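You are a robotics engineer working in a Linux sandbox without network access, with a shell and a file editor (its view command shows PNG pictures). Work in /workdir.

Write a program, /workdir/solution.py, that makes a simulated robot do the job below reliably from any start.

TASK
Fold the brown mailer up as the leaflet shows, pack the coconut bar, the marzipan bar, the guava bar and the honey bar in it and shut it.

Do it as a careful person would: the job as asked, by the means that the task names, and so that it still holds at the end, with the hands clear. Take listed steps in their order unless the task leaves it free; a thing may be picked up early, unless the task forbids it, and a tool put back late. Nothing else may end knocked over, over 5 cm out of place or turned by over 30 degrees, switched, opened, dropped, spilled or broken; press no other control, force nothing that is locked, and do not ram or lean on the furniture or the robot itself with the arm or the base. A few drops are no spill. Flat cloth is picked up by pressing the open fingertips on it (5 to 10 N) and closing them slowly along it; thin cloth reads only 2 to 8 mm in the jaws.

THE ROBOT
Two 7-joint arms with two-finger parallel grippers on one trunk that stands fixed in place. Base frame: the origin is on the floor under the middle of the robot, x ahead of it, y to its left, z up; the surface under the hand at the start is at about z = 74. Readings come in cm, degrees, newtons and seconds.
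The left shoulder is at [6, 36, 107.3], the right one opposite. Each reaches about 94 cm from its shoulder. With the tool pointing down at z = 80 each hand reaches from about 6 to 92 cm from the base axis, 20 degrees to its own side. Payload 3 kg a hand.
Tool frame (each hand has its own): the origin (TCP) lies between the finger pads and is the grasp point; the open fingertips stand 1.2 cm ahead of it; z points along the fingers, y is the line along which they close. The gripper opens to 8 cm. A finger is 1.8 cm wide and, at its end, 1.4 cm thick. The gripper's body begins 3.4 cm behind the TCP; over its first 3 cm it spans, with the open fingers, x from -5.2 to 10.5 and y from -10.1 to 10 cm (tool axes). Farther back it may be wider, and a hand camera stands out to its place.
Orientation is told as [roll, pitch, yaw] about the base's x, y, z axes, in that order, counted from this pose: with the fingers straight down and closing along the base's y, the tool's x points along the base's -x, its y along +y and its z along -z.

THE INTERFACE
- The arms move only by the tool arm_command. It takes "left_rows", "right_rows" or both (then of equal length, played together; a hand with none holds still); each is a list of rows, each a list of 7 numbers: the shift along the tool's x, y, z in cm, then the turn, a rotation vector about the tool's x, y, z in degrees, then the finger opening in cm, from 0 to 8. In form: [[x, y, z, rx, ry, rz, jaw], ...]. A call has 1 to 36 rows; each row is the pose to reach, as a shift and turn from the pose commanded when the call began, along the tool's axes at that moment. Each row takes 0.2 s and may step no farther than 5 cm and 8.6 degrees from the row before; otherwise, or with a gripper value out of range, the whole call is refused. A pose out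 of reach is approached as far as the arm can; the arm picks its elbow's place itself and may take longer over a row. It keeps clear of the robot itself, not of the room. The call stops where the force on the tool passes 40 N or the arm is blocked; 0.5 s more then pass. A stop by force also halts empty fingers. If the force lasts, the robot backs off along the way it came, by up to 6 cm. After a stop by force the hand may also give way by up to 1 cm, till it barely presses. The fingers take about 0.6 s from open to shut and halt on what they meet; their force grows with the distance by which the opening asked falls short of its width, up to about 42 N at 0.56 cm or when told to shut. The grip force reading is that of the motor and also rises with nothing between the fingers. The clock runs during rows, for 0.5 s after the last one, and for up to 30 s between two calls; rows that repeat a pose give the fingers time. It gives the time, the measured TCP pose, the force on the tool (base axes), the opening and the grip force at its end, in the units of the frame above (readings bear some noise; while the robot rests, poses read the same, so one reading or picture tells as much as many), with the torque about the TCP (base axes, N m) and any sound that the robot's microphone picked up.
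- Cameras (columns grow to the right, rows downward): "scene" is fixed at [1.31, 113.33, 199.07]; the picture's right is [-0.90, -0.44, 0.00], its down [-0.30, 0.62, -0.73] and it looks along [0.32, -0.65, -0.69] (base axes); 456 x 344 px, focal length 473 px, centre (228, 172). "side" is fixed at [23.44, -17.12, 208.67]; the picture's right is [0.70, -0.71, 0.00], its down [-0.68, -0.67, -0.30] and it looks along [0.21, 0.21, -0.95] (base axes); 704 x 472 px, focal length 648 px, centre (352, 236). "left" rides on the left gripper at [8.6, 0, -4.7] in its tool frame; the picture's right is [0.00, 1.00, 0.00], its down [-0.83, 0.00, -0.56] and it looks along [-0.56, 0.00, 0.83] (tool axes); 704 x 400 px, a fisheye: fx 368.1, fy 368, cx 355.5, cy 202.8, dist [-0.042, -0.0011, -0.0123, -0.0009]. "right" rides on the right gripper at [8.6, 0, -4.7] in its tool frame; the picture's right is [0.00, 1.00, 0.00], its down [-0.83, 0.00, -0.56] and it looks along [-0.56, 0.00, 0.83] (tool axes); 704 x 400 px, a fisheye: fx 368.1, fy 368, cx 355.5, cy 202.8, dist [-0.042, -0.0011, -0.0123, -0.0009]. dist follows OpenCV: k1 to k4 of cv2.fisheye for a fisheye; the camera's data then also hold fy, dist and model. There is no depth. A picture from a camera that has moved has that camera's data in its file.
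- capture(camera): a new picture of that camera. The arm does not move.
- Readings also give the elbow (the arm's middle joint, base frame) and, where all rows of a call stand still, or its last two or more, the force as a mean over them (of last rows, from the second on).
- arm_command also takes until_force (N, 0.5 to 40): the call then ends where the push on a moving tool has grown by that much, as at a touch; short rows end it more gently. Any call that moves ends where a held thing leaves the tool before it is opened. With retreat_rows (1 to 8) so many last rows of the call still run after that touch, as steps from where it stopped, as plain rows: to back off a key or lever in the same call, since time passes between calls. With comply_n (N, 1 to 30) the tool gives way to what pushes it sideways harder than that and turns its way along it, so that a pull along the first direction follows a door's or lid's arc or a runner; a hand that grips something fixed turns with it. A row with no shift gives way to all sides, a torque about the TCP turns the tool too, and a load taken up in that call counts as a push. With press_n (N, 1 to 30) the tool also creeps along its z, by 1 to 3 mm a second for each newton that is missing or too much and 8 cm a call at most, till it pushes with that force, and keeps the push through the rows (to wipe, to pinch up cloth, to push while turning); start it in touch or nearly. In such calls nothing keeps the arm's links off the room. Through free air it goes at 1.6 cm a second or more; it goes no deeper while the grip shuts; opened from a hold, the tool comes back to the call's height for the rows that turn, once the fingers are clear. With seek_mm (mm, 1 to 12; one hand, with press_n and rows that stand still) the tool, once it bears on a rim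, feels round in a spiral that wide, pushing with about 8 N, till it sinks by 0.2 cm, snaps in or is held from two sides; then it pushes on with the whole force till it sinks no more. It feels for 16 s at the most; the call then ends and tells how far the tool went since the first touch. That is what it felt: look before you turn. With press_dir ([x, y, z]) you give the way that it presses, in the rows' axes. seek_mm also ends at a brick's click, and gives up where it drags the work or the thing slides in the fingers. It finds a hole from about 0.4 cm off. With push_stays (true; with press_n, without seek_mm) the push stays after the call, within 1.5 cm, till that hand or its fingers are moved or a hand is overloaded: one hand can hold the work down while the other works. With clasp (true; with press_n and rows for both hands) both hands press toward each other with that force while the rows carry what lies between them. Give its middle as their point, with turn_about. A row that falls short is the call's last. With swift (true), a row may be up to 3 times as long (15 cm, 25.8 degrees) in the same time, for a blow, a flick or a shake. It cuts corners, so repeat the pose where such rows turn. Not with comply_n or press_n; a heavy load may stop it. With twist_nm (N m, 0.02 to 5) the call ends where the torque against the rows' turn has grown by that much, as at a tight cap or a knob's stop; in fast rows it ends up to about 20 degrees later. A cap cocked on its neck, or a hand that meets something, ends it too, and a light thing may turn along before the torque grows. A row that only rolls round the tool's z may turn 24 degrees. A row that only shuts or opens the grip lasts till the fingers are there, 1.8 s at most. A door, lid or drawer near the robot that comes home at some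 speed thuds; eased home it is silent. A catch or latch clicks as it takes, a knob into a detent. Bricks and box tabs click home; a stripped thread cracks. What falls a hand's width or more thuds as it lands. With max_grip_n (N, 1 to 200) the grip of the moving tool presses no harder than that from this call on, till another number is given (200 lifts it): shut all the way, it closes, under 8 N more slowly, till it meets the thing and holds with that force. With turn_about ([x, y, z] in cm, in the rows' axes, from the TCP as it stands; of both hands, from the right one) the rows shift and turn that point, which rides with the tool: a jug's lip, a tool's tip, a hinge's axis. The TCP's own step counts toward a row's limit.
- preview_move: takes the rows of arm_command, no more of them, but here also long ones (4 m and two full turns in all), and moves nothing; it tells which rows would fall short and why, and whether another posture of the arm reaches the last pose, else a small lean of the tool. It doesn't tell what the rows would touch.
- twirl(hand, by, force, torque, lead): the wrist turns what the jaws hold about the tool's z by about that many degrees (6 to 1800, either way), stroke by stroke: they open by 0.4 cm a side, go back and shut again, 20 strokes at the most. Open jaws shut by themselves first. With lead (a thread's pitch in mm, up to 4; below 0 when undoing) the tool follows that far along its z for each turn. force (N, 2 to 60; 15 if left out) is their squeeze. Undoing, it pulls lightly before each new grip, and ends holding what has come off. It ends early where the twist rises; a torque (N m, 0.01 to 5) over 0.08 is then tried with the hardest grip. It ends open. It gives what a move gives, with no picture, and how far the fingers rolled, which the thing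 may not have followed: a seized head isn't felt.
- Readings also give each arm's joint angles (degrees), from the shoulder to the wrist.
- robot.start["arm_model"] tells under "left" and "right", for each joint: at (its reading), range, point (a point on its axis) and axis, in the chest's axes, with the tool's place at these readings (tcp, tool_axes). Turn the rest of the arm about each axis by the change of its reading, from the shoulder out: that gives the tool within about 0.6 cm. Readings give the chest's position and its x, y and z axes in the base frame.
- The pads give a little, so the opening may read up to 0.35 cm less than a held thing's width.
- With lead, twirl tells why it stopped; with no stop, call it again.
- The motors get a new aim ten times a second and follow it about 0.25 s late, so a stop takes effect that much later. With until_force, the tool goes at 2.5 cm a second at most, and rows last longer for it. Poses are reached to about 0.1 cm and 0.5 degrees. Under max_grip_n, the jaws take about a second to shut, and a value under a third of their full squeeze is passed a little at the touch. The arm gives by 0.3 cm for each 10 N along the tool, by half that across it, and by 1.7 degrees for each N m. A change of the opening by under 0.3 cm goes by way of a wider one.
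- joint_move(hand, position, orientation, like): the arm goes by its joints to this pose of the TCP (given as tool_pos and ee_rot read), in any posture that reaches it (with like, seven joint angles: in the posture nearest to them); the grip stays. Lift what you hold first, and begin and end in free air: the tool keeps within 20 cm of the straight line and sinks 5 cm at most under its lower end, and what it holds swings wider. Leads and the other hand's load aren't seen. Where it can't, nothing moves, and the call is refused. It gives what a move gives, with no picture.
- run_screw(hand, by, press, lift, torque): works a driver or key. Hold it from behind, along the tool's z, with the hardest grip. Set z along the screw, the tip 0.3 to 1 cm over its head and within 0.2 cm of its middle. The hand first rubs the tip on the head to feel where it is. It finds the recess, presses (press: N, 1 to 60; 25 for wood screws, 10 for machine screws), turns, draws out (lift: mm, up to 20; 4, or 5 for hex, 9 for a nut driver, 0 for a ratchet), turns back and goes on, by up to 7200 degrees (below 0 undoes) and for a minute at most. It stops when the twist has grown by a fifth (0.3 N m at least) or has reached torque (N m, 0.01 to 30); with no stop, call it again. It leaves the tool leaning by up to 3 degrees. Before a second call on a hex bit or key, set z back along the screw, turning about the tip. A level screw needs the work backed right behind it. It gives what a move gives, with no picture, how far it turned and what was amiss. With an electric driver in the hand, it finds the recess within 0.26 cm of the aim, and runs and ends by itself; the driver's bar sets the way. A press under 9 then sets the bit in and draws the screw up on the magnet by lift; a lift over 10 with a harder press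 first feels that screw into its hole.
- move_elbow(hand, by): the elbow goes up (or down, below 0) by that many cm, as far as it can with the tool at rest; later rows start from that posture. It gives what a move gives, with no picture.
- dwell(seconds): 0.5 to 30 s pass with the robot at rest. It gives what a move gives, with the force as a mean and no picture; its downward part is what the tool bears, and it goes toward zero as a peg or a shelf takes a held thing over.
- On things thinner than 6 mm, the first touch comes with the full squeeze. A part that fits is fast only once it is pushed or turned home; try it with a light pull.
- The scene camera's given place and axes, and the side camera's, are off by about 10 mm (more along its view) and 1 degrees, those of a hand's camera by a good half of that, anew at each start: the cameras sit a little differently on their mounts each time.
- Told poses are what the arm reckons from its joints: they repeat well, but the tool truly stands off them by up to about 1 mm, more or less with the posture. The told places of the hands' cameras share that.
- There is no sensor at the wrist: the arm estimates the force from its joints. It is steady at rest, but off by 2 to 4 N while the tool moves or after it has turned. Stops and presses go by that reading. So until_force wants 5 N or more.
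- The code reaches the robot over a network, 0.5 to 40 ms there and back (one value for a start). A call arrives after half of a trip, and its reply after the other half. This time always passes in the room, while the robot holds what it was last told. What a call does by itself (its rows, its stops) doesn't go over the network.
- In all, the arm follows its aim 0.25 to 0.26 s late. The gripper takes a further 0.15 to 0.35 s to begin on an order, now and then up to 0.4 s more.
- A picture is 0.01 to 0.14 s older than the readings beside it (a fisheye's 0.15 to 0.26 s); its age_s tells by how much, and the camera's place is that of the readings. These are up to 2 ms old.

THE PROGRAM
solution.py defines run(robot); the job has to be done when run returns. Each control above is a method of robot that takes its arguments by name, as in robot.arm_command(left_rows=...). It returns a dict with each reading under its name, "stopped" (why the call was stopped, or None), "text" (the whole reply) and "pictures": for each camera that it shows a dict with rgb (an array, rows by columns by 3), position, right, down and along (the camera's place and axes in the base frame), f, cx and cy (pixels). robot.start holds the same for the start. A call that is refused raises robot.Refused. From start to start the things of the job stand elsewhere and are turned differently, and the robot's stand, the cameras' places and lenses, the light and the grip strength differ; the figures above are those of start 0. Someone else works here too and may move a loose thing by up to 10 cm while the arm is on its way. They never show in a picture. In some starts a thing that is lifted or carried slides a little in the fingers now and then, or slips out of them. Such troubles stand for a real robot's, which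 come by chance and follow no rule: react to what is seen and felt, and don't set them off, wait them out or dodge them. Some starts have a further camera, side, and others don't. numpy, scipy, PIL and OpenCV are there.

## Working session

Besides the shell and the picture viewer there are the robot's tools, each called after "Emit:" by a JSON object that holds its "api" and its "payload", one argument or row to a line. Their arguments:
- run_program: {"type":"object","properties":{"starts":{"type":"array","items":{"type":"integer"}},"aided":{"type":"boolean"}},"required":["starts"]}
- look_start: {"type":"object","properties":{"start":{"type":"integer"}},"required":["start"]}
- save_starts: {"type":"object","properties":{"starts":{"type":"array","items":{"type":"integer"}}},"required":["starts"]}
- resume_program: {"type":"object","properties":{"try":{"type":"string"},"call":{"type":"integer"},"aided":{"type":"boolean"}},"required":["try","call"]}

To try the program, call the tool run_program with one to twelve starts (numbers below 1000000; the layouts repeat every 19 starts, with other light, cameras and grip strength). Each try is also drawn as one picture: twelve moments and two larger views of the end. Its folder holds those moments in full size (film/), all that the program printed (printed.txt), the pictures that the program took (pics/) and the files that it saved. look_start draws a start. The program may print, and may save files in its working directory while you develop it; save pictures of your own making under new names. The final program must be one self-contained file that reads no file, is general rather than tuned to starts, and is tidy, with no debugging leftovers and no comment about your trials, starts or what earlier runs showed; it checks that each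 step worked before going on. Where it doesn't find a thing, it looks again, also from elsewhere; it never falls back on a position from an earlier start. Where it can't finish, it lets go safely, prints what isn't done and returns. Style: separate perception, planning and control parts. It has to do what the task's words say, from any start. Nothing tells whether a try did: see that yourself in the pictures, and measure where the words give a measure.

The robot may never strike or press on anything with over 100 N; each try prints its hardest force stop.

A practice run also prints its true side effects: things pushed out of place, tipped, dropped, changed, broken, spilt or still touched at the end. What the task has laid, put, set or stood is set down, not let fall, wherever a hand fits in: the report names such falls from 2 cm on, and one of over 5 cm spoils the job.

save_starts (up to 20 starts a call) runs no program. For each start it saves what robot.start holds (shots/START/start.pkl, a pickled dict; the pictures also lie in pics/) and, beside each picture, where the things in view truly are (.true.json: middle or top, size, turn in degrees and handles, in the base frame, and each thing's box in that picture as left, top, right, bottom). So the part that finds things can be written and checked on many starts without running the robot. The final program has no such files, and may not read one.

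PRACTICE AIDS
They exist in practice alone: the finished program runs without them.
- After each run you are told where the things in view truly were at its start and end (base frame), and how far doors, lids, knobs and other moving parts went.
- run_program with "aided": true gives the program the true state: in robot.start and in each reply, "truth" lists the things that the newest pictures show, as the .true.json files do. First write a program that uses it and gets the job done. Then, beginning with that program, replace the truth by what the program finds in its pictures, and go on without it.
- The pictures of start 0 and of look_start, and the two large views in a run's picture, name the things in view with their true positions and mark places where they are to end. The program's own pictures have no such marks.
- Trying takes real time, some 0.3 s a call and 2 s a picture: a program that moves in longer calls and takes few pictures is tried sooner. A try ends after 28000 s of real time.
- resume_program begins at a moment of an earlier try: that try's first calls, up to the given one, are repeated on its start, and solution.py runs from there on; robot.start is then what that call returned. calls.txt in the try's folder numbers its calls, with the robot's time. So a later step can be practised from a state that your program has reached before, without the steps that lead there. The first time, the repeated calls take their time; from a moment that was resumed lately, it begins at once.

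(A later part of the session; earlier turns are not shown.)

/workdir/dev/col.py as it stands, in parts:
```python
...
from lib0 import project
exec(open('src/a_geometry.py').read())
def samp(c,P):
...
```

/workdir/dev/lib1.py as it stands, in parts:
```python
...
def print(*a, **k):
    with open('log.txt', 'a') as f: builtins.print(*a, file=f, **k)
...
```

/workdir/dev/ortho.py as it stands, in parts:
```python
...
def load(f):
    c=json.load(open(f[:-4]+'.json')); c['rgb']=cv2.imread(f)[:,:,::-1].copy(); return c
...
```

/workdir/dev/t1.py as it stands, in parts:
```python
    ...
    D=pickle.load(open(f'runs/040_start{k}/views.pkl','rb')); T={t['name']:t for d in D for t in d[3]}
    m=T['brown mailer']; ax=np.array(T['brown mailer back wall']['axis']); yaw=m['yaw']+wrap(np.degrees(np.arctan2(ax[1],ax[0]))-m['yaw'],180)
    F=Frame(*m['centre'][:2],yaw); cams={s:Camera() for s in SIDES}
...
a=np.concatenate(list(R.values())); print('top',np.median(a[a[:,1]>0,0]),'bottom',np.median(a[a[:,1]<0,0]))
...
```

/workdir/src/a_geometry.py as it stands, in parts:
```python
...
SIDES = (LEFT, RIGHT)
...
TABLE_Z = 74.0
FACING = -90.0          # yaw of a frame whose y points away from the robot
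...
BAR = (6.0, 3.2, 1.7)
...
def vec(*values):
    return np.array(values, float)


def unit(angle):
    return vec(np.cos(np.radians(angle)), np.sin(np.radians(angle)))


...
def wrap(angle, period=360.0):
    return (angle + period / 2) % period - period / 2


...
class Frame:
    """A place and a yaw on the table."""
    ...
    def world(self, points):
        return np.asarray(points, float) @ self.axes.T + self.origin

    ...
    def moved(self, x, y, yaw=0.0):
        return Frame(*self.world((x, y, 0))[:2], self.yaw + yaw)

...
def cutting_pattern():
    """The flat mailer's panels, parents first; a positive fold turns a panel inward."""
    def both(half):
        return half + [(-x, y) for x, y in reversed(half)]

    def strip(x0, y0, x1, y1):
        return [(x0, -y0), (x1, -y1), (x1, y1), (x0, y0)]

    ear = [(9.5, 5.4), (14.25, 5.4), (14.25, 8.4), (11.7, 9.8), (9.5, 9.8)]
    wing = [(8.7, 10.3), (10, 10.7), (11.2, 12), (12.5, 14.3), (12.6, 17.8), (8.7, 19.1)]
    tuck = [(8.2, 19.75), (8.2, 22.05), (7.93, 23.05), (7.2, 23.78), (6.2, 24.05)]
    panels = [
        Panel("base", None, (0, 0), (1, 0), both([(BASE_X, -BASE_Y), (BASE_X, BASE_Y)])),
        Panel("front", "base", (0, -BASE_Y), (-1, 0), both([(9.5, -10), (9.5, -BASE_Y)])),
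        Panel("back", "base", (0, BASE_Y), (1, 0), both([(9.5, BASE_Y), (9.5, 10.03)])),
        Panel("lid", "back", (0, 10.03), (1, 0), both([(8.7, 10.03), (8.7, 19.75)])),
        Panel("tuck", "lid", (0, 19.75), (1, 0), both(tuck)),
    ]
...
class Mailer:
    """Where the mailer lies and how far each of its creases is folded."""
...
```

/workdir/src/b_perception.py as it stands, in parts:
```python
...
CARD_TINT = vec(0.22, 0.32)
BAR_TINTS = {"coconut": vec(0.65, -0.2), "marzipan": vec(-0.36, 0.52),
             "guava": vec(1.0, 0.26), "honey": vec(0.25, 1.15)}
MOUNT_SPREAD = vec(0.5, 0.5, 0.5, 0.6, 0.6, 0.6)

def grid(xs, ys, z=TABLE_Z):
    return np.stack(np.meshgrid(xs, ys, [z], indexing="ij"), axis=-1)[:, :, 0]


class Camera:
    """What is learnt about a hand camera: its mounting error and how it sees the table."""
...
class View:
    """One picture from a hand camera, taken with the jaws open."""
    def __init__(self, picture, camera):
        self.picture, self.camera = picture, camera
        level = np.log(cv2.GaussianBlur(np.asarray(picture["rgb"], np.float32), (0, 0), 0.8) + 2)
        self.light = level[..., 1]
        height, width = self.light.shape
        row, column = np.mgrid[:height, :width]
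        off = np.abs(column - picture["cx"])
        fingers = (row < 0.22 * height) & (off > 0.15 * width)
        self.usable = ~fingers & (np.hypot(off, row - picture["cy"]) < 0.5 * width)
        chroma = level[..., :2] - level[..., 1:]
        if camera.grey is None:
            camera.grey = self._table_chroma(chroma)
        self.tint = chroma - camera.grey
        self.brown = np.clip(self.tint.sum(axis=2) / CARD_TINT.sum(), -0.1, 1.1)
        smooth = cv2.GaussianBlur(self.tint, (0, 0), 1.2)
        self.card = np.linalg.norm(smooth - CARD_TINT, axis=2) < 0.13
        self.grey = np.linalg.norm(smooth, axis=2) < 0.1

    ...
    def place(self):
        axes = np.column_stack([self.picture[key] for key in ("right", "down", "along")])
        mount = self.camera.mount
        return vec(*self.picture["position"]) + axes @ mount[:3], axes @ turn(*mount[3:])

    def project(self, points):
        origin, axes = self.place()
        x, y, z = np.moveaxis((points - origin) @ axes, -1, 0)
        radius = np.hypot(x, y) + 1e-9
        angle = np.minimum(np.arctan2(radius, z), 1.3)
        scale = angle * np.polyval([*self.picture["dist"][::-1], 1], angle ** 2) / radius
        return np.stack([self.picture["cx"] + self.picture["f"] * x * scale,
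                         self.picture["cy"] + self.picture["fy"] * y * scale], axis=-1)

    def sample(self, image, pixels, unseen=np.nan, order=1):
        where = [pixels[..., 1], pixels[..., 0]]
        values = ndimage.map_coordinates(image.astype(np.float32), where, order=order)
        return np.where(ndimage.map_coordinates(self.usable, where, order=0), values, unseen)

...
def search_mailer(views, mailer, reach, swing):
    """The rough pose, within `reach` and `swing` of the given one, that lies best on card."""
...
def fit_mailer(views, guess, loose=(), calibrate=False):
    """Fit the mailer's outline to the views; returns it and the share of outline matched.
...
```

```bash
cd /workdir && python3 - <<'E'
import pickle
D=pickle.load(open('runs/040_start2/views.pkl','rb'))
print({k:(v if k!='rgb' else v.shape) for k,v in D[0][2].items()})
T={t['name']:t for d in D for t in d[3]}
for n,t in list(T.items()):
    if n in('brown mailer','honey bar','brown mailer lid') or 'mailer' not in n and 'bar' not in n: print(t)
print(list(T))
E
```

```text
{'position': array([ 42.31,  19.96, 114.79]), 'right': array([ 0.0023,  1.    , -0.0014]), 'down': array([ 0.977 , -0.0019,  0.2132]), 'along': array([ 0.2132, -0.0018, -0.977 ]), 'f': 368.1, 'cx': 355.5, 'cy': 202.8, 'fy': 368.0, 'dist': array([-0.042 , -0.0011, -0.0123, -0.0009]), 'model': 'fisheye', 'age_s': 0.211, 'rgb': (400, 704, 3)}
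{'name': 'brown mailer', 'centre': [41.3, -8.8, 74.1], 'size': [19.6, 10.3, 0.3], 'yaw': 48.0, 'tilt': 0, 'foot_top_z': [74.0, 74.3]}
{'name': 'honey bar', 'centre': [44.3, -29.1, 74.8], 'size': [6.0, 3.2, 1.7], 'yaw': -20.0, 'tilt': 0, 'foot_top_z': [74.0, 75.7]}
{'name': 'brown mailer lid', 'centre': [30.2, 1.4, 74.1], 'moves': 'turns', 'axis': [0.68, 0.74, 0.0], 'pivot': [33.9, -2.0, 74.1], 'now': -0.0, 'shut_open': [90.0, 0.0]}
['brown mailer', 'coconut bar', 'brown mailer inside', 'marzipan bar', 'guava bar', 'honey bar', 'brown mailer front wall', 'brown mailer left front ear', 'brown mailer left outer wall', 'brown mailer right lid wing', 'brown mailer right back ear', 'brown mailer right front ear', 'brown mailer right inner wall', 'brown mailer left wall top', 'brown mailer right wall top', 'brown mailer left inner wall', 'brown mailer right outer wall', 'brown mailer lid', 'brown mailer left back ear', 'brown mailer tuck flap']
```

```bash
cd /workdir && python3 - <<'E'
s=open('dev/t1.py').read()
s=s.replace("""ax=np.array(T['brown mailer back wall']['axis']); yaw=m['yaw']+wrap(np.degrees(np.arctan2(ax[1],ax[0]))-m['yaw'],180)""","""yaw=m['yaw']+np.mean([wrap(np.degrees(np.arctan2(t['axis'][1],t['axis'][0]))-m['yaw'],90) for t in T.values() if 'axis' in t])""")
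open('dev/t1.py','w').write(s)
E
python3 dev/t1.py
```

```text
2 search [-1.76  0.15 -2.42] 0.5
cal4 [-0.02 -0.    0.25] 0.94 [-0.05 -0.6   0.91  0.56  0.23 -0.35] [ 0.74 -0.25  0.52  0.04  0.26 -0.32] 0.4
cal6 [-0.05  0.01  0.17] 0.91 [-0.07 -0.56  0.98  0.56  0.25 -0.25] [ 0.47 -0.29  0.67  0.06  0.55 -0.12]
  single [-0.05  0.07  0.1 ] [-0.07  0.03  0.23] [-0.07  0.02  0.08] [-0.    0.09  0.3 ]
cal8 [-0.03  0.02  0.16] 0.9 [-0.05 -0.6   0.99  0.51  0.24 -0.26] [ 0.44 -0.31  0.72  0.01  0.56 -0.09]
7 search [-1.53  0.3  -3.49] 0.5
cal4 [-0.01  0.14 -0.68] 0.94 [-0.02 -0.36  1.61  0.21 -0.13  0.54] [ 0.08 -0.09  0.79  0.05  0.09 -0.21] 0.4
cal6 [-0.    0.15 -0.69] 0.95 [ 0.06 -0.36  1.66  0.21 -0.21  0.52] [ 0.07 -0.11  0.83  0.02  0.09 -0.17]
  single [ 0.01  0.15 -0.75] [ 0.04  0.21 -0.47] [-0.05  0.21 -0.86] [ 0.12  0.22 -0.54]
cal8 [-0.01  0.15 -0.71] 0.92 [ 0.07 -0.41  1.67  0.15 -0.23  0.5 ] [ 0.02 -0.05  0.86  0.06  0.14 -0.15]
16 search [-2.46  0.32 -4.76] 0.5
cal4 [-0.1   0.09  0.28] 0.97 [ 0.14  0.14  1.31 -0.88  0.24  0.16] [ 0.45 -0.55  1.28  0.26  0.18 -0.46] 0.4
cal6 [-0.14  0.05  0.18] 0.96 [ 0.24  0.05  1.34 -1.03  0.09  0.37] [ 0.13 -0.72  1.43  0.14  0.57 -0.22]
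  single [-0.15  0.06  0.21] [-0.15  0.04  0.28] [-0.16  0.06 -0.04] [-0.12  0.01  0.11]
cal8 [-0.13  0.08  0.19] 0.93 [ 0.26  0.02  1.34 -1.04  0.08  0.28] [ 0.17 -0.61  1.31  0.25  0.52 -0.19]
17 search [ 0.11 -0.94  0.98] 0.5
cal4 [0.03 0.16 0.13] 0.92 [-0.38  0.12  0.43  0.04 -0.41 -0.87] [ 0.26 -0.06 -0.61  0.09 -0.21 -0.49] 0.4
cal6 [-0.01  0.16  0.07] 0.93 [-0.31  0.11  0.44  0.01 -0.46 -0.81] [ 0.23  0.08 -0.71  0.27 -0.19 -0.4 ]
  single [-0.02  0.18  0.06] [-0.02  0.18  0.08] [-0.11  0.21 -0.11] [0.04 0.15 0.36]
cal8 [-0.06  0.15 -0.03] 0.9 [-0.28  0.16  0.47  0.04 -0.5  -0.77] [ 0.35  0.01 -0.79  0.2  -0.35 -0.24]
top -0.011927939167592886 bottom -0.009727855779435817
```

View /workdir/v/a.png

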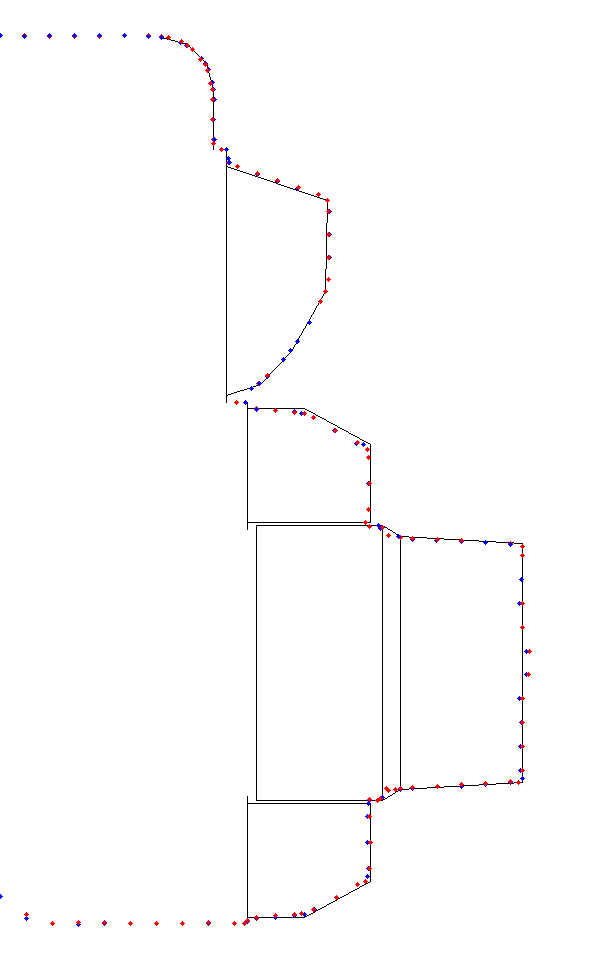

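```bash
cd /workdir && python3 - <<'E'
s=open('src/a_geometry.py').read()
s=s.replace("ear = [(9.5, 5.4), (14.25, 5.4), (14.25, 8.4), (11.7, 9.8), (9.5, 9.8)]","ear = [(9.5, 5.4), (14.2, 5.4), (14.2, 8.3), (11.7, 9.68), (9.5, 9.78)]")
s=s.replace("wing = [(8.7, 10.3), (10, 10.7), (11.2, 12), (12.5, 14.3), (12.6, 17.8), (8.7, 19.1)]","wing = [(8.7, 10.33), (10, 10.78), (11.2, 12.1), (12.6, 14.5), (12.65, 17.8), (8.7, 19.15)]")
open('src/a_geometry.py','w').write(s)
s=open('src/b_perception.py').read()
s=s.replace("MOUNT_SPREAD = vec(0.5, 0.5, 0.5, 0.6, 0.6, 0.6)","MOUNT_SPREAD = vec(0.5, 0.5, 1.0, 0.6, 0.6, 0.6)")
open('src/b_perception.py','w').write(s)
E
cat > dev/t2.py <<'E'
import pickle,time,sys
for f in 'a_geometry','b_perception': exec(open(f'src/{f}.py').read())
rows=[]
for k in (2,7,16,17):
    D=pickle.load(open(f'runs/040_start{k}/views.pkl','rb')); T={t['name']:t for d in D for t in d[3]}
    cams={s:Camera() for s in SIDES}; Vs=[View(d[2],cams[d[1]]) for d in D]; row=[]
    for n in BAR_TINTS:
        c=T[n+' bar']['centre']; g=grid(np.arange(-6,6,.1)+c[0],np.arange(-6,6,.1)+c[1],75.7); i=0 if c[1]>-6 else 1
        for v in (Vs[2+i],Vs[4+i]):
            px=v.project(g); row.append(np.stack([v.sample(v.picture['rgb'][...,j],px,0) for j in (2,1,0)],-1))
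    rows.append(np.hstack(row))
cv2.imwrite('v/a.png',np.vstack(rows))
E
python3 dev/t2.py; python3 dev/t1.py | grep -E "cal8"; python3 dev/t2.py
```

```text
cal8 [-0.03 -0.    0.22] 0.9 [-0.06 -0.61  0.99  0.49  0.23 -0.25] [ 0.36 -0.33  0.79 -0.01  0.68 -0.1 ]
cal8 [ 0.02  0.13 -0.66] 0.93 [ 0.08 -0.43  1.7   0.13 -0.25  0.46] [ 0.02 -0.02  0.86  0.1   0.15 -0.16]
cal8 [-0.11  0.05  0.23] 0.94 [ 0.25  0.01  1.34 -1.06  0.09  0.28] [ 0.18 -0.65  1.35  0.22  0.5  -0.23]
cal8 [-0.06  0.13 -0.01] 0.91 [-0.28  0.16  0.48  0.04 -0.5  -0.76] [ 0.32 -0.01 -0.78  0.18 -0.31 -0.25][ WARN:0@1.044] global loadsave.cpp:1063 imwrite_ Unsupported depth image for selected encoder is fallbacked to CV_8U.
[ WARN:0@0.887] global loadsave.cpp:1063 imwrite_ Unsupported depth image for selected encoder is fallbacked to CV_8U.
```

View /workdir/v/a.png

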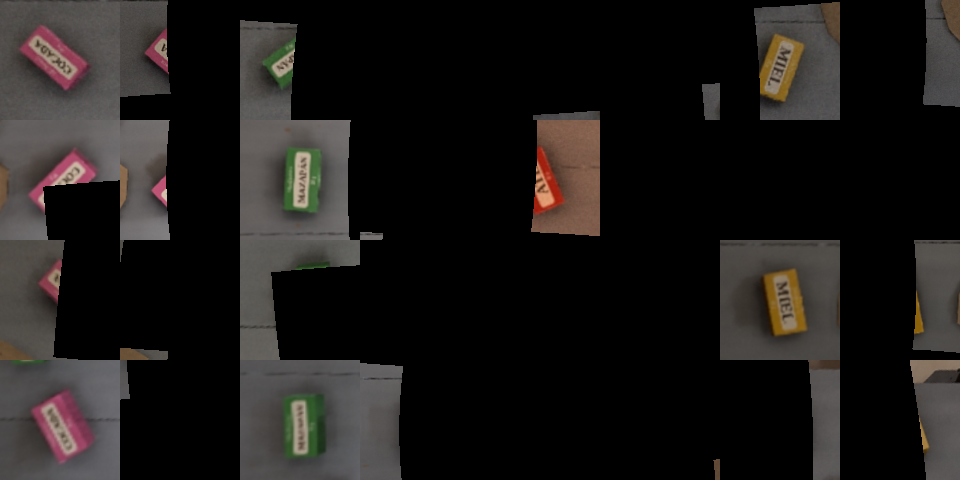

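```bash
cd /workdir && cat > dev/t2.py <<'E'
import pickle,time,sys
for f in 'a_geometry','b_perception': exec(open(f'src/{f}.py').read())
rows=[]
for k in (2,7,16,17):
    D=pickle.load(open(f'runs/040_start{k}/views.pkl','rb'))
    cams={s:Camera() for s in SIDES}; Vs=[View(d[2],cams[d[1]]) for d in D]; row=[]
    g=grid(np.arange(95,5,-.4),np.arange(70,-70,-.4))
    for v in Vs[:4]:
        px=v.project(g); row.append(np.stack([v.sample(v.picture['rgb'][...,j],px,0) for j in (2,1,0)],-1))
    rows.append(np.hstack(row))
cv2.imwrite('v/a.png',np.vstack(rows).astype(np.uint8))
E
python3 dev/t2.py
```

```text
(no output)
```

View /workdir/v/a.png

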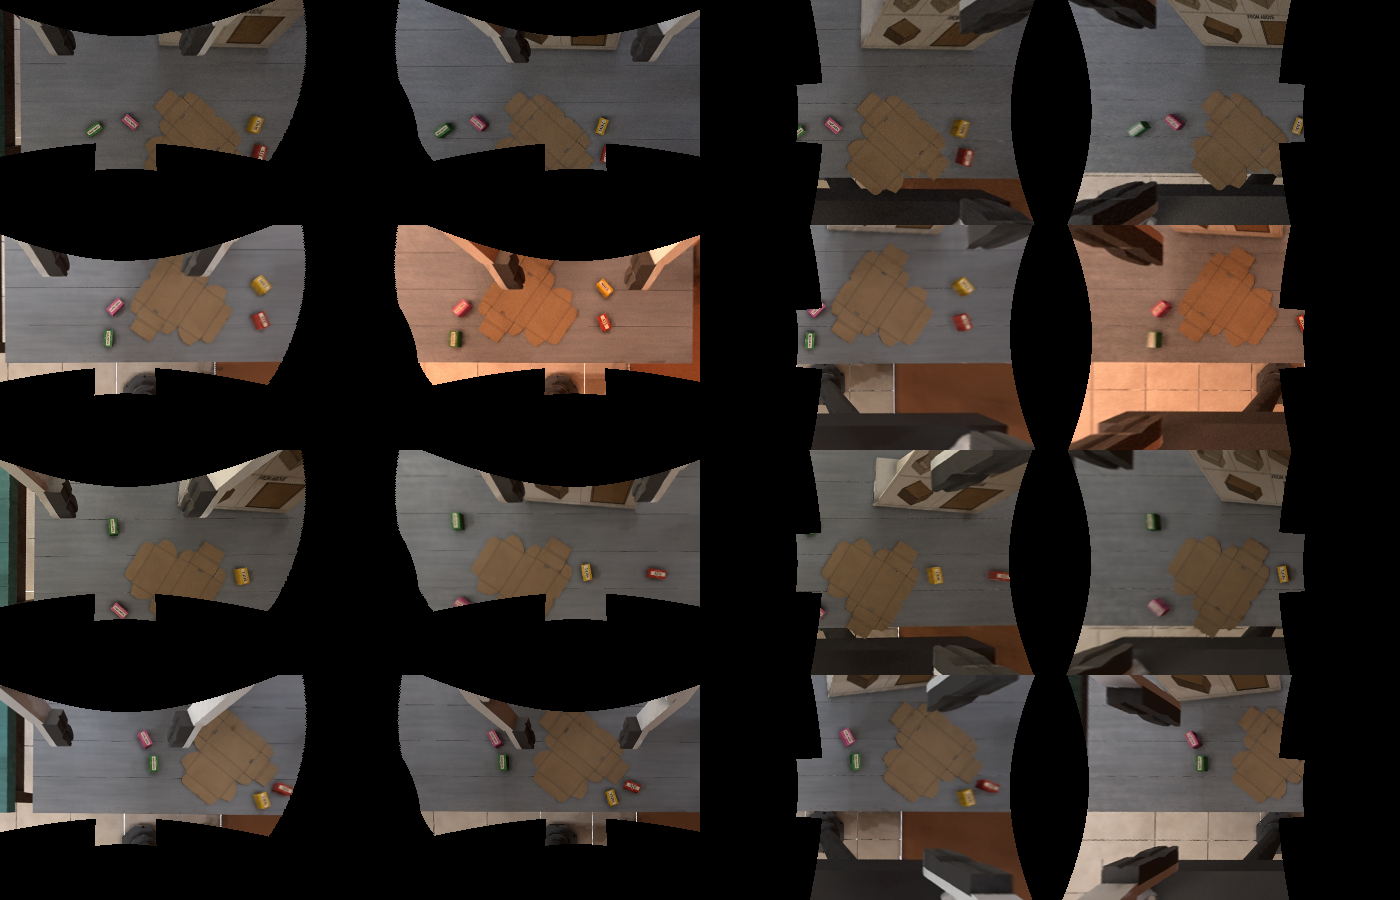

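```bash
cd /workdir && python3 - <<'E'
s=open('src/b_perception.py').read()
s=s.replace("(row < 0.22 * height)","(row > 0.78 * height)")
s+='''

def find_table(views):
    """The frame on the table's front edge, straight ahead of the robot."""
    xs, ys = np.arange(17, 60, 0.25), np.arange(-40, 41, 1.0)
    best = (-1, None)
    for angle in np.arange(-8, 8.1, 0.5):
        points = Frame(0, 0, angle).world(grid(xs, ys, 0))
        step = 0
        for view in views:
            grey = np.cumsum(view.sample(view.grey - 0.5, view.project(points), 0), axis=0)
            step += np.maximum(grey[18:] - grey[6:-12] - 2 * (grey[6:-12] - grey[:-18]) - 6, 0).sum(axis=1)
        if step.max() > best[0]:
            best = step.max(), Frame(0, 0, angle).moved(xs[6 + step.argmax()], 0, FACING)
    return best[1] if best[0] > 100 else None


Bar = namedtuple("Bar", "frame size misfit")
BEARINGS = unit(np.arange(0, 360, 10))


def fit_block(outline, eye):
    """The bar whose silhouette, cast from `eye` on the level of a bar's top, is `outline`."""
    def misses(values, size):
        corners = Frame(*values[:3]).world(size * list(itertools.product((-0.5, 0.5), (-0.5, 0.5), (0, 1))))
        cast = eye[:2] + (corners - eye)[:, :2] * (TABLE_Z + BAR[2] - eye[2]) / (corners - eye)[:, 2:]
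        return np.r_[(cast @ BEARINGS).max(axis=0) + values[3] - (outline @ BEARINGS).max(axis=0), 4 * values[3]]

    found = []
    for size, doubt in ((vec(*BAR), 1), (vec(BAR[0], BAR[2], BAR[1]), 1.5)):
        for yaw in (0, 60, 120):
            fit = least_squares(misses, [*outline.mean(axis=0), yaw, 0], args=(size,),
                                x_scale=[1, 1, 20, 1], max_nfev=12)
            found.append(Bar(Frame(*fit.x[:3]), size, doubt * np.sqrt(np.mean(fit.fun ** 2))))
    return min(found, key=lambda bar: bar.misfit)


def find_bar(view, name):
    """The named bar, if the view shows all of it lying on the table."""
    mask = ndimage.binary_closing(ndimage.binary_opening(view.wrapper(name)), iterations=2)
    labels, count = ndimage.label(mask)
    cut_off = np.unique(labels[ndimage.binary_dilation(~view.usable, iterations=4, border_value=1)])
    blobs = [(view.cast(np.argwhere(labels == label)[:, ::-1], TABLE_Z + BAR[2]), label in cut_off)
             for label in np.argsort(-np.bincount(labels.ravel())[1:])[:6] + 1]
    found = []
    for seed, _ in blobs[:3]:
        parts = [blob for blob in blobs if np.linalg.norm(blob[0].mean(axis=0) - seed.mean(axis=0)) < 4]
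        if len(seed) > 30 and not any(cut for _, cut in parts):
            outline = cv2.convexHull(np.concatenate([part for part, _ in parts]).astype(np.float32))
            found.append(fit_block(outline[:, 0].astype(float), view.place()[0]))
    return min((bar for bar in found if bar.misfit < 0.25), key=lambda bar: bar.misfit, default=None)
'''
s=s.replace("labels, count = ndimage","labels, _ = ndimage")
s=s.replace('''    def sample(self, image''','''    def cast(self, pixels, z):
        """Where the pixels' rays meet the level `z`."""
        origin, axes = self.place()
        flat = (pixels - vec(self.picture["cx"], self.picture["cy"])) / (self.picture["f"], self.picture["fy"])
        radius = np.linalg.norm(flat, axis=1, keepdims=True) + 1e-9
        angles = np.linspace(0, 1.3, 200)
        angle = np.interp(radius, self._bend(angles), angles)
        rays = np.hstack([flat / radius * np.sin(angle), np.cos(angle)]) @ axes.T
        return origin[:2] + rays[:, :2] * (z - origin[2]) / np.minimum(rays[:, 2:], -0.05)

    def wrapper(self, name):
        """The pixels that are nearer to this bar's tint than to any other known one."""
        def distance(tint):
            return np.linalg.norm(self.tint - tint, axis=2)
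        others = [tint for other, tint in BAR_TINTS.items() if other != name]
        return distance(BAR_TINTS[name]) < np.min([*map(distance, others + [0, 1.1 * CARD_TINT])], axis=0)

    def sample(self, image''')
s=s.replace('''        scale = angle * np.polyval([*self.picture["dist"][::-1], 1], angle ** 2) / radius
''','''        scale = self._bend(angle) / radius
''')
s=s.replace('''    def project(self, points):''','''    def _bend(self, angle):
        return angle * np.polyval([*self.picture["dist"][::-1], 1], angle ** 2)

    def project(self, points):''')
s=s.replace('''BAR_TINTS = {"coconut": vec(0.65, -0.2), "marzipan": vec(-0.36, 0.52),
             "guava": vec(1.0, 0.26), "honey": vec(0.25, 1.15)}''','''BAR_TINTS = {"coconut": vec(0.55, -0.18), "marzipan": vec(-0.3, 0.45),
             "guava": vec(0.9, 0.25), "honey": vec(0.24, 1.0)}''')
open('src/b_perception.py','w').write(s)
E
cat > dev/t2.py <<'E'
import pickle,time,sys
for f in 'a_geometry','b_perception': exec(open(f'src/{f}.py').read())
np.set_printoptions(precision=1,suppress=True,linewidth=200)
for k in (2,7,16,17):
    D=pickle.load(open(f'runs/040_start{k}/views.pkl','rb')); T={t['name']:t for d in D for t in d[3]}
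    cams={s:Camera() for s in SIDES}; Vs=[View(d[2],cams[d[1]]) for d in D]
    M=search_mailer(Vs[2:4],Mailer(Frame(54,-6,0)),(26,32),180); M,q=fit_mailer(Vs[:4],M,calibrate=True)
    t=time.time(); e=find_table(Vs[2:4]); e2=find_table(Vs[4:6]); print(k,round(q,2),e.xy,e.yaw,e2 and (e2.xy,e2.yaw),round(time.time()-t,1))
    for n in BAR_TINTS:
        c=T[n+' bar']; t=time.time(); o=[]
        for i,v in enumerate(Vs):
            b=find_bar(v,n)
            if b: o.append(f"{i}:{np.r_[b.frame.xy-c['centre'][:2],wrap(b.frame.yaw-c['yaw'],180)]}{b.misfit:.2f}{'S'*int(b.size[2]>2)}".replace('  ',' '))
        print(' ',n,*o,round((time.time()-t)/8,2))
E
python3 dev/t2.py
```

```text
2 0.95 [25.   0.2] -89.5 None 0.2
  coconut 0:[-0.1 0.  0.1]0.05 1:[-0.1 -0. -1.4]0.11 2:[-0.1 -0. -0.9]0.06 3:[-0.  0.2 -1.7]0.14 6:[0. 0. 0.5]0.04 0.05
  marzipan 0:[-0.1 0.  1. ]0.07 1:[-0.1 -0.3 0.5]0.16 0.05
  guava 1:[ 0.1 -0.1 -0.2]0.13 0.05
  honey 1:[ 0.2 -0.1 0.8]0.11 7:[-0.  0.1 -0.7]0.09 0.05
7 0.98 [39.7  0.3] -89.5 (array([40. , -0.3]), -90.5) 0.1
  coconut 0:[ 0.1 -0.1 -1. ]0.07 1:[-0. -0.1 -1. ]0.15 2:[-0. -0.1 -0.7]0.06 3:[ 0. -0.  0.9]0.17 6:[ 0. -0.2 -0.7]0.05 0.05
  marzipan 0:[ 0.2 -0.1 -0.1]0.07 1:[ 0. -0.  0.4]0.23 2:[ 0. -0.1 -0.1]0.05 0.05
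  guava 1:[-0.  0.1 0.6]0.16 0.05
  honey 7:[-0.2 0.3 1.5]0.14 0.04
16 0.97 [25.   0.2] -89.5 (array([24.8,  0. ]), -90.0) 0.1
  coconut 1:[-0. -0. -0.9]0.13 2:[-0.1 -0.1 0.6]0.07 0.04
  marzipan 0:[-0.1 0.1 -1. ]0.11 2:[-0.2 0.  0.9]0.07 0.05
  guava 1:[ 0.3 0.2 -1.1]0.17 0.04
  honey 0:[0. 0.2 0.7]0.22 1:[0. 0.2 0.4]0.13 3:[-0.1 0.2 0.7]0.13 7:[-0.  0.3 0.9]0.10 0.06
17 0.98 [40.   0.3] -89.5 (array([40.,  0.]), -90.0) 0.1
  coconut 0:[-0.1 -0.  3. ]0.09 2:[-0.2 0.  1.9]0.08 3:[-0.1 0. -1.5]0.14 6:[-0.4 -0.3 1.9]0.13 0.05
  marzipan 0:[-0.2 -0.  1.2]0.07 1:[-0.1 -0.  0.6]0.11 2:[-0.2 -0.  0.6]0.09 3:[-0.  0.1 0.5]0.16 6:[-0.3 -0.2 0.6]0.08 0.05
  guava 1:[ 0.2 0.1 -0.4]0.15 0.04
  honey 1:[ 0.2 0.1 -0.4]0.14 0.05
```

```bash
cd /workdir && cat > dev/t3.py <<'E'
import pickle,time,sys
for f in 'a_geometry','b_perception': exec(open(f'src/{f}.py').read())
rows=[]
for k in (2,7,16,17):
    D=pickle.load(open(f'runs/040_start{k}/views.pkl','rb')); T={t['name']:t for d in D for t in d[3]}
    cams={s:Camera() for s in SIDES}; Vs=[View(d[2],cams[d[1]]) for d in D]; row=[]
    for n,i in zip(BAR_TINTS,(0,0,1,1)):
        print(T[n+' bar']['size'],end='')
        v=Vs[i]; x,y=v.project(vec(*T[n+' bar']['centre'])).astype(int); m=v.wrapper(n)
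        im=np.pad(v.picture['rgb'][...,::-1],((50,50),(50,50),(0,0)))[y+10:y+90,x+10:x+90]; m=np.pad(m,50)[y+10:y+90,x+10:x+90]
        im=cv2.resize(im,None,fx=3,fy=3); m=cv2.resize(m.astype(np.uint8),None,fx=3,fy=3,interpolation=0)
        cv2.drawContours(im,cv2.findContours(m,cv2.RETR_LIST,1)[0],-1,(255,255,0),1); row.append(im)
    rows.append(np.hstack(row))
cv2.imwrite('v/a.png',np.vstack(rows))
E
python3 dev/t3.py
```

```text
[6.0, 3.2, 1.7][6.0, 3.2, 1.7][6.0, 3.2, 1.7][6.0, 3.2, 1.7][6.0, 3.2, 1.7][6.0, 3.2, 1.7][6.0, 3.2, 1.7][6.0, 3.2, 1.7][6.0, 3.2, 1.7][6.0, 3.2, 1.7][6.0, 3.2, 1.7][6.0, 3.2, 1.7][6.0, 3.2, 1.7][6.0, 3.2, 1.7][6.0, 3.2, 1.7][6.0, 3.2, 1.7]
```

View /workdir/v/a.png

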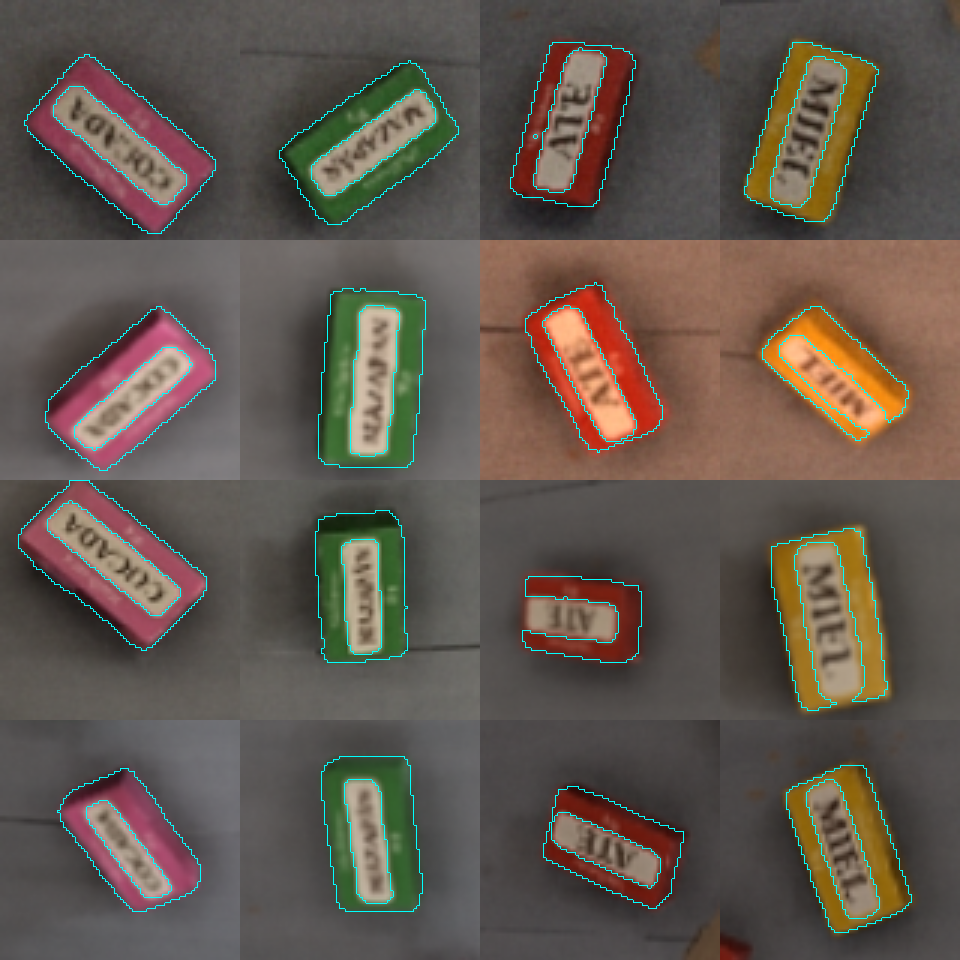

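```bash
cd /workdir && python3 - <<'E'
s=open('src/b_perception.py').read()
a=s.index('def find_bar(')
s=s[:a]+'''def find_bar(view, name):
    """The named bar, if the view shows all of it lying on the table."""
    labels, _ = ndimage.label(view.wrapper(name))
    cut_off = np.unique(labels[ndimage.binary_dilation(~view.usable, iterations=4, border_value=1)])
    areas = np.bincount(labels.ravel())
    blobs = [(view.cast(np.argwhere(labels == label)[:, ::-1], TABLE_Z + BAR[2]), label in cut_off)
             for label in np.argsort(-areas[1:])[:8] + 1 if areas[label] > 40]
    found = []
    for seed, _ in blobs[:4]:
        parts = [blob for blob in blobs if np.linalg.norm(blob[0].mean(axis=0) - seed.mean(axis=0)) < 4]
        if not any(cut for _, cut in parts):
            outline = cv2.convexHull(np.concatenate([part for part, _ in parts]).astype(np.float32))
            found.append(fit_block(outline[:, 0].astype(float), view.place()[0]))
    return best_bar(found)


def best_bar(candidates):
    return min((bar for bar in candidates if bar and bar.misfit < 0.25), key=lambda bar: bar.misfit, default=None)
'''
s=s.replace("4 * values[3]]","3 * values[3]]")
open('src/b_perception.py','w').write(s)
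E
python3 dev/t2.py | cut -c1-150
```

```text
2 0.95 [25.   0.2] -89.5 None 0.1
  coconut 0:[-0.1 0.  0. ]0.05 1:[-0.1 -0. -1.5]0.11 2:[-0.1 -0. -0.9]0.05 3:[-0.  0.2 -2.1]0.12 6:[0. 0. 0.5]0.04 0.05
  marzipan 0:[-0.1 0.  1. ]0.07 1:[-0.1 -0.3 0.4]0.14 0.04
  guava 1:[ 0.1 -0.1 -0.2]0.11 0.04
  honey 1:[ 0.1 -0.1 1.1]0.09 7:[-0.  0.1 -0.8]0.08 0.04
7 0.98 [39.7  0.3] -89.5 (array([40. , -0.3]), -90.5) 0.1
  coconut 0:[ 0.1 -0.1 -1. ]0.07 1:[-0. -0.1 -1. ]0.13 2:[-0. -0.1 -0.8]0.06 3:[ 0. -0.  1.1]0.14 6:[ 0. -0.2 -0.7]0.05 0.05
  marzipan 0:[ 0.2 -0.1 -0.1]0.06 1:[ 0. -0.1 0.8]0.19 2:[ 0. -0.1 -0.1]0.05 0.04
  guava 1:[-0.  0.1 0.1]0.12 0.04
  honey 7:[-0.2 0.3 1.6]0.12 0.03
16 0.97 [25.   0.2] -89.5 (array([24.8,  0. ]), -90.0) 0.1
  coconut 1:[-0. -0. -1.3]0.11 2:[-0.1 -0.1 0.6]0.07 0.04
  marzipan 0:[-0.2 0. -0.8]0.10 2:[-0.2 0.  1. ]0.06 0.04
  guava 1:[ 0.3 0.2 -0.4]0.14 0.04
  honey 0:[-0.  0.2 0.6]0.19 1:[0. 0.2 0.3]0.10 3:[-0.1 0.2 0.7]0.11 7:[-0.  0.3 1. ]0.08 0.05
17 0.98 [40.   0.3] -89.5 (array([40.,  0.]), -90.0) 0.2
  coconut 0:[-0.2 -0.  2.8]0.08 2:[-0.2 0. -0.1]0.07 3:[-0.1 0. -1.8]0.12 6:[-0.4 -0.3 2.1]0.12 0.05
  marzipan 0:[-0.1 -0.1 1.1]0.06 1:[-0.1 -0.  0.7]0.09 2:[-0.2 -0.  0.6]0.09 3:[-0.  0.1 0.6]0.14 6:[-0.3 -0.2 0.6]0.07 0.05
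  guava 1:[ 0.2 0.2 -0.1]0.12 0.04
  honey 1:[ 0.2 0.1 -0.5]0.12 0.04
```

```bash
cd /workdir && grep -h " grip " runs/0{19,21,25,27,33,37}_start0/log.txt | cut -c1-150; grep -h -E "pressed|0\.8 |click" runs/02[57]_start0/log.txt | cut -c1-170; cat dev/m.py | head -30; python3 - <<'E'
import json,glob,numpy as np
for k in range(19):
    T={}
    for f in glob.glob(f'shots/{k}/pics/*.true.json')+glob.glob(f'shots/{k}/*.true.json'):
        d=json.load(open(f)); d=d if isinstance(d,list) else d.get('things',d)
        for t in d: T[t['name']]=t
    L=[t for n,t in T.items() if 'mailer' not in n and 'bar' not in n]
    m=T['brown mailer']
    print(k,m['centre'][:2],m['yaw'],[(t['centre'][:2],t['yaw']) for t in L],[[round(x) for x in T[n+' bar']['centre'][:2]] for n in('coconut','marzipan','guava','honey') if n+' bar' in T])
E
```

```text
#3 grip lf[0,-3,4]j0.42e25 rf[1,3,0]j0.00e-33|[0.0,0.2,-0.0] y0 t0| F=85
#4 grip lf[-1,-1,2]j0.66e31 rf[3,2,0]j4.00e-30|[0.1,0.3,0.1] y0 t0| B=63 F=77 lbe=-1
#3 grip lf[0,0,4]j0.00e25 rf[2,1,3]j0.24e-22|[0.0,0.0,0.1] y-0 t0| F=89 lbe=85 lfe=79 li=1 lo=23 lt=1 rfe=89 ri=89 ro=89 rt=90
#4 grip lf[-2,-4,21]j0.29e25 rf[0,-2,2]j6.49e-34|[-0.0,0.1,-0.0] y0 t0| B=86 F=90 lbe=89 lfe=89 li=89 lo=89 lt=90 rfe=89
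#6 grip lf[-1,-1,2]j2.97e34 rf[2,1,8]j0.26e-29|[-0.0,0.1,-0.0] y-0 t0| B=89 F=84 li=89 lo=89 lt=90 ri=89 ro=89 rt=90 rw=93
  !! 8 ['heard: click']
#16 0.8 lf[0,1,0]j0.92e22 rf[1,3,2]j0.26e-22|[0.0,0.0,0.1] y0 t0| F=89 lbe=90 lfe=90 li=107 lo=90 lt=73 rfe=89 ri=89 ro=89 rt=90
  !! 18 ['heard: click']
#18 pressed lf[-1,-2,15]j1.14e21 rf[2,2,2]j0.24e-21|[0.0,0.0,0.1] y-1 t0| F=89 lbe=89 lfe=89 li=89 lo=90 lt=90 rfe=89 ri=89 ro=89 rt=90
def main(robot):
    b = Bot(robot); F = true_frame(b.last)
    close_lid(b, F)
0 [46.9, 6.9] -70.0 [] [[59, 29], [47, 33], [51, -27], [75, -17]]
1 [59.7, -13.2] -98.0 [] [[71, 8], [51, 6], [72, -39], [64, -57]]
2 [41.3, -8.8] 48.0 [] [[45, 18], [43, 32], [34, -31], [44, -29]]
3 [57.6, -8.7] -105.0 [] [[52, 15], [61, 19], [61, -35], [74, -35]]
4 [49.1, 5.4] 109.0 [] [[46, 38], [56, 36], [61, -24], [42, -31]]
5 [65.9, 6.4] -174.0 [] [[56, 33], [64, 24], [53, -35], [62, -39]]
6 [45.6, -0.2] -73.0 [] [[51, 28], [61, 32], [42, -32], [70, -11]]
7 [66.9, 3.1] 146.0 [] [[61, 24], [49, 26], [56, -31], [69, -31]]
8 [46.1, -14.5] -105.0 [] [[53, 12], [43, 20], [62, -41], [37, -41]]
9 [43.7, -5.3] -124.0 [] [[40, 17], [69, 22], [37, -29], [67, -28]]
10 [57.2, 4.3] 108.0 [] [[50, 43], [38, 21], [47, -22], [46, -35]]
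11 [44.6, -1.1] -79.0 [] [[42, 29], [52, 22], [47, -40], [62, -23]]
12 [41.6, 1.6] -72.0 [([78.3, 10.0], -85.0)] [[41, 32], [46, 24], [33, -30], [56, -34]]
13 [50.4, 0.3] 167.0 [] [[43, 28], [42, 34], [63, -32], [41, -35]]
14 [56.4, -19.1] 45.0 [] [[52, 12], [68, 9], [57, -51], [78, -47]]
15 [49.3, -9.1] 163.0 [] [[35, 14], [50, 32], [65, -26], [37, -39]]
16 [39.9, -3.6] -33.0 [] [[33, 23], [64, 25], [45, -50], [46, -24]]
17 [67.2, -23.5] 52.0 [] [[69, 12], [60, 9], [50, -43], [46, -34]]
18 [41.2, -14.3] 128.0 [] [[45, 7], [50, 18], [35, -42], [65, -30]]
```

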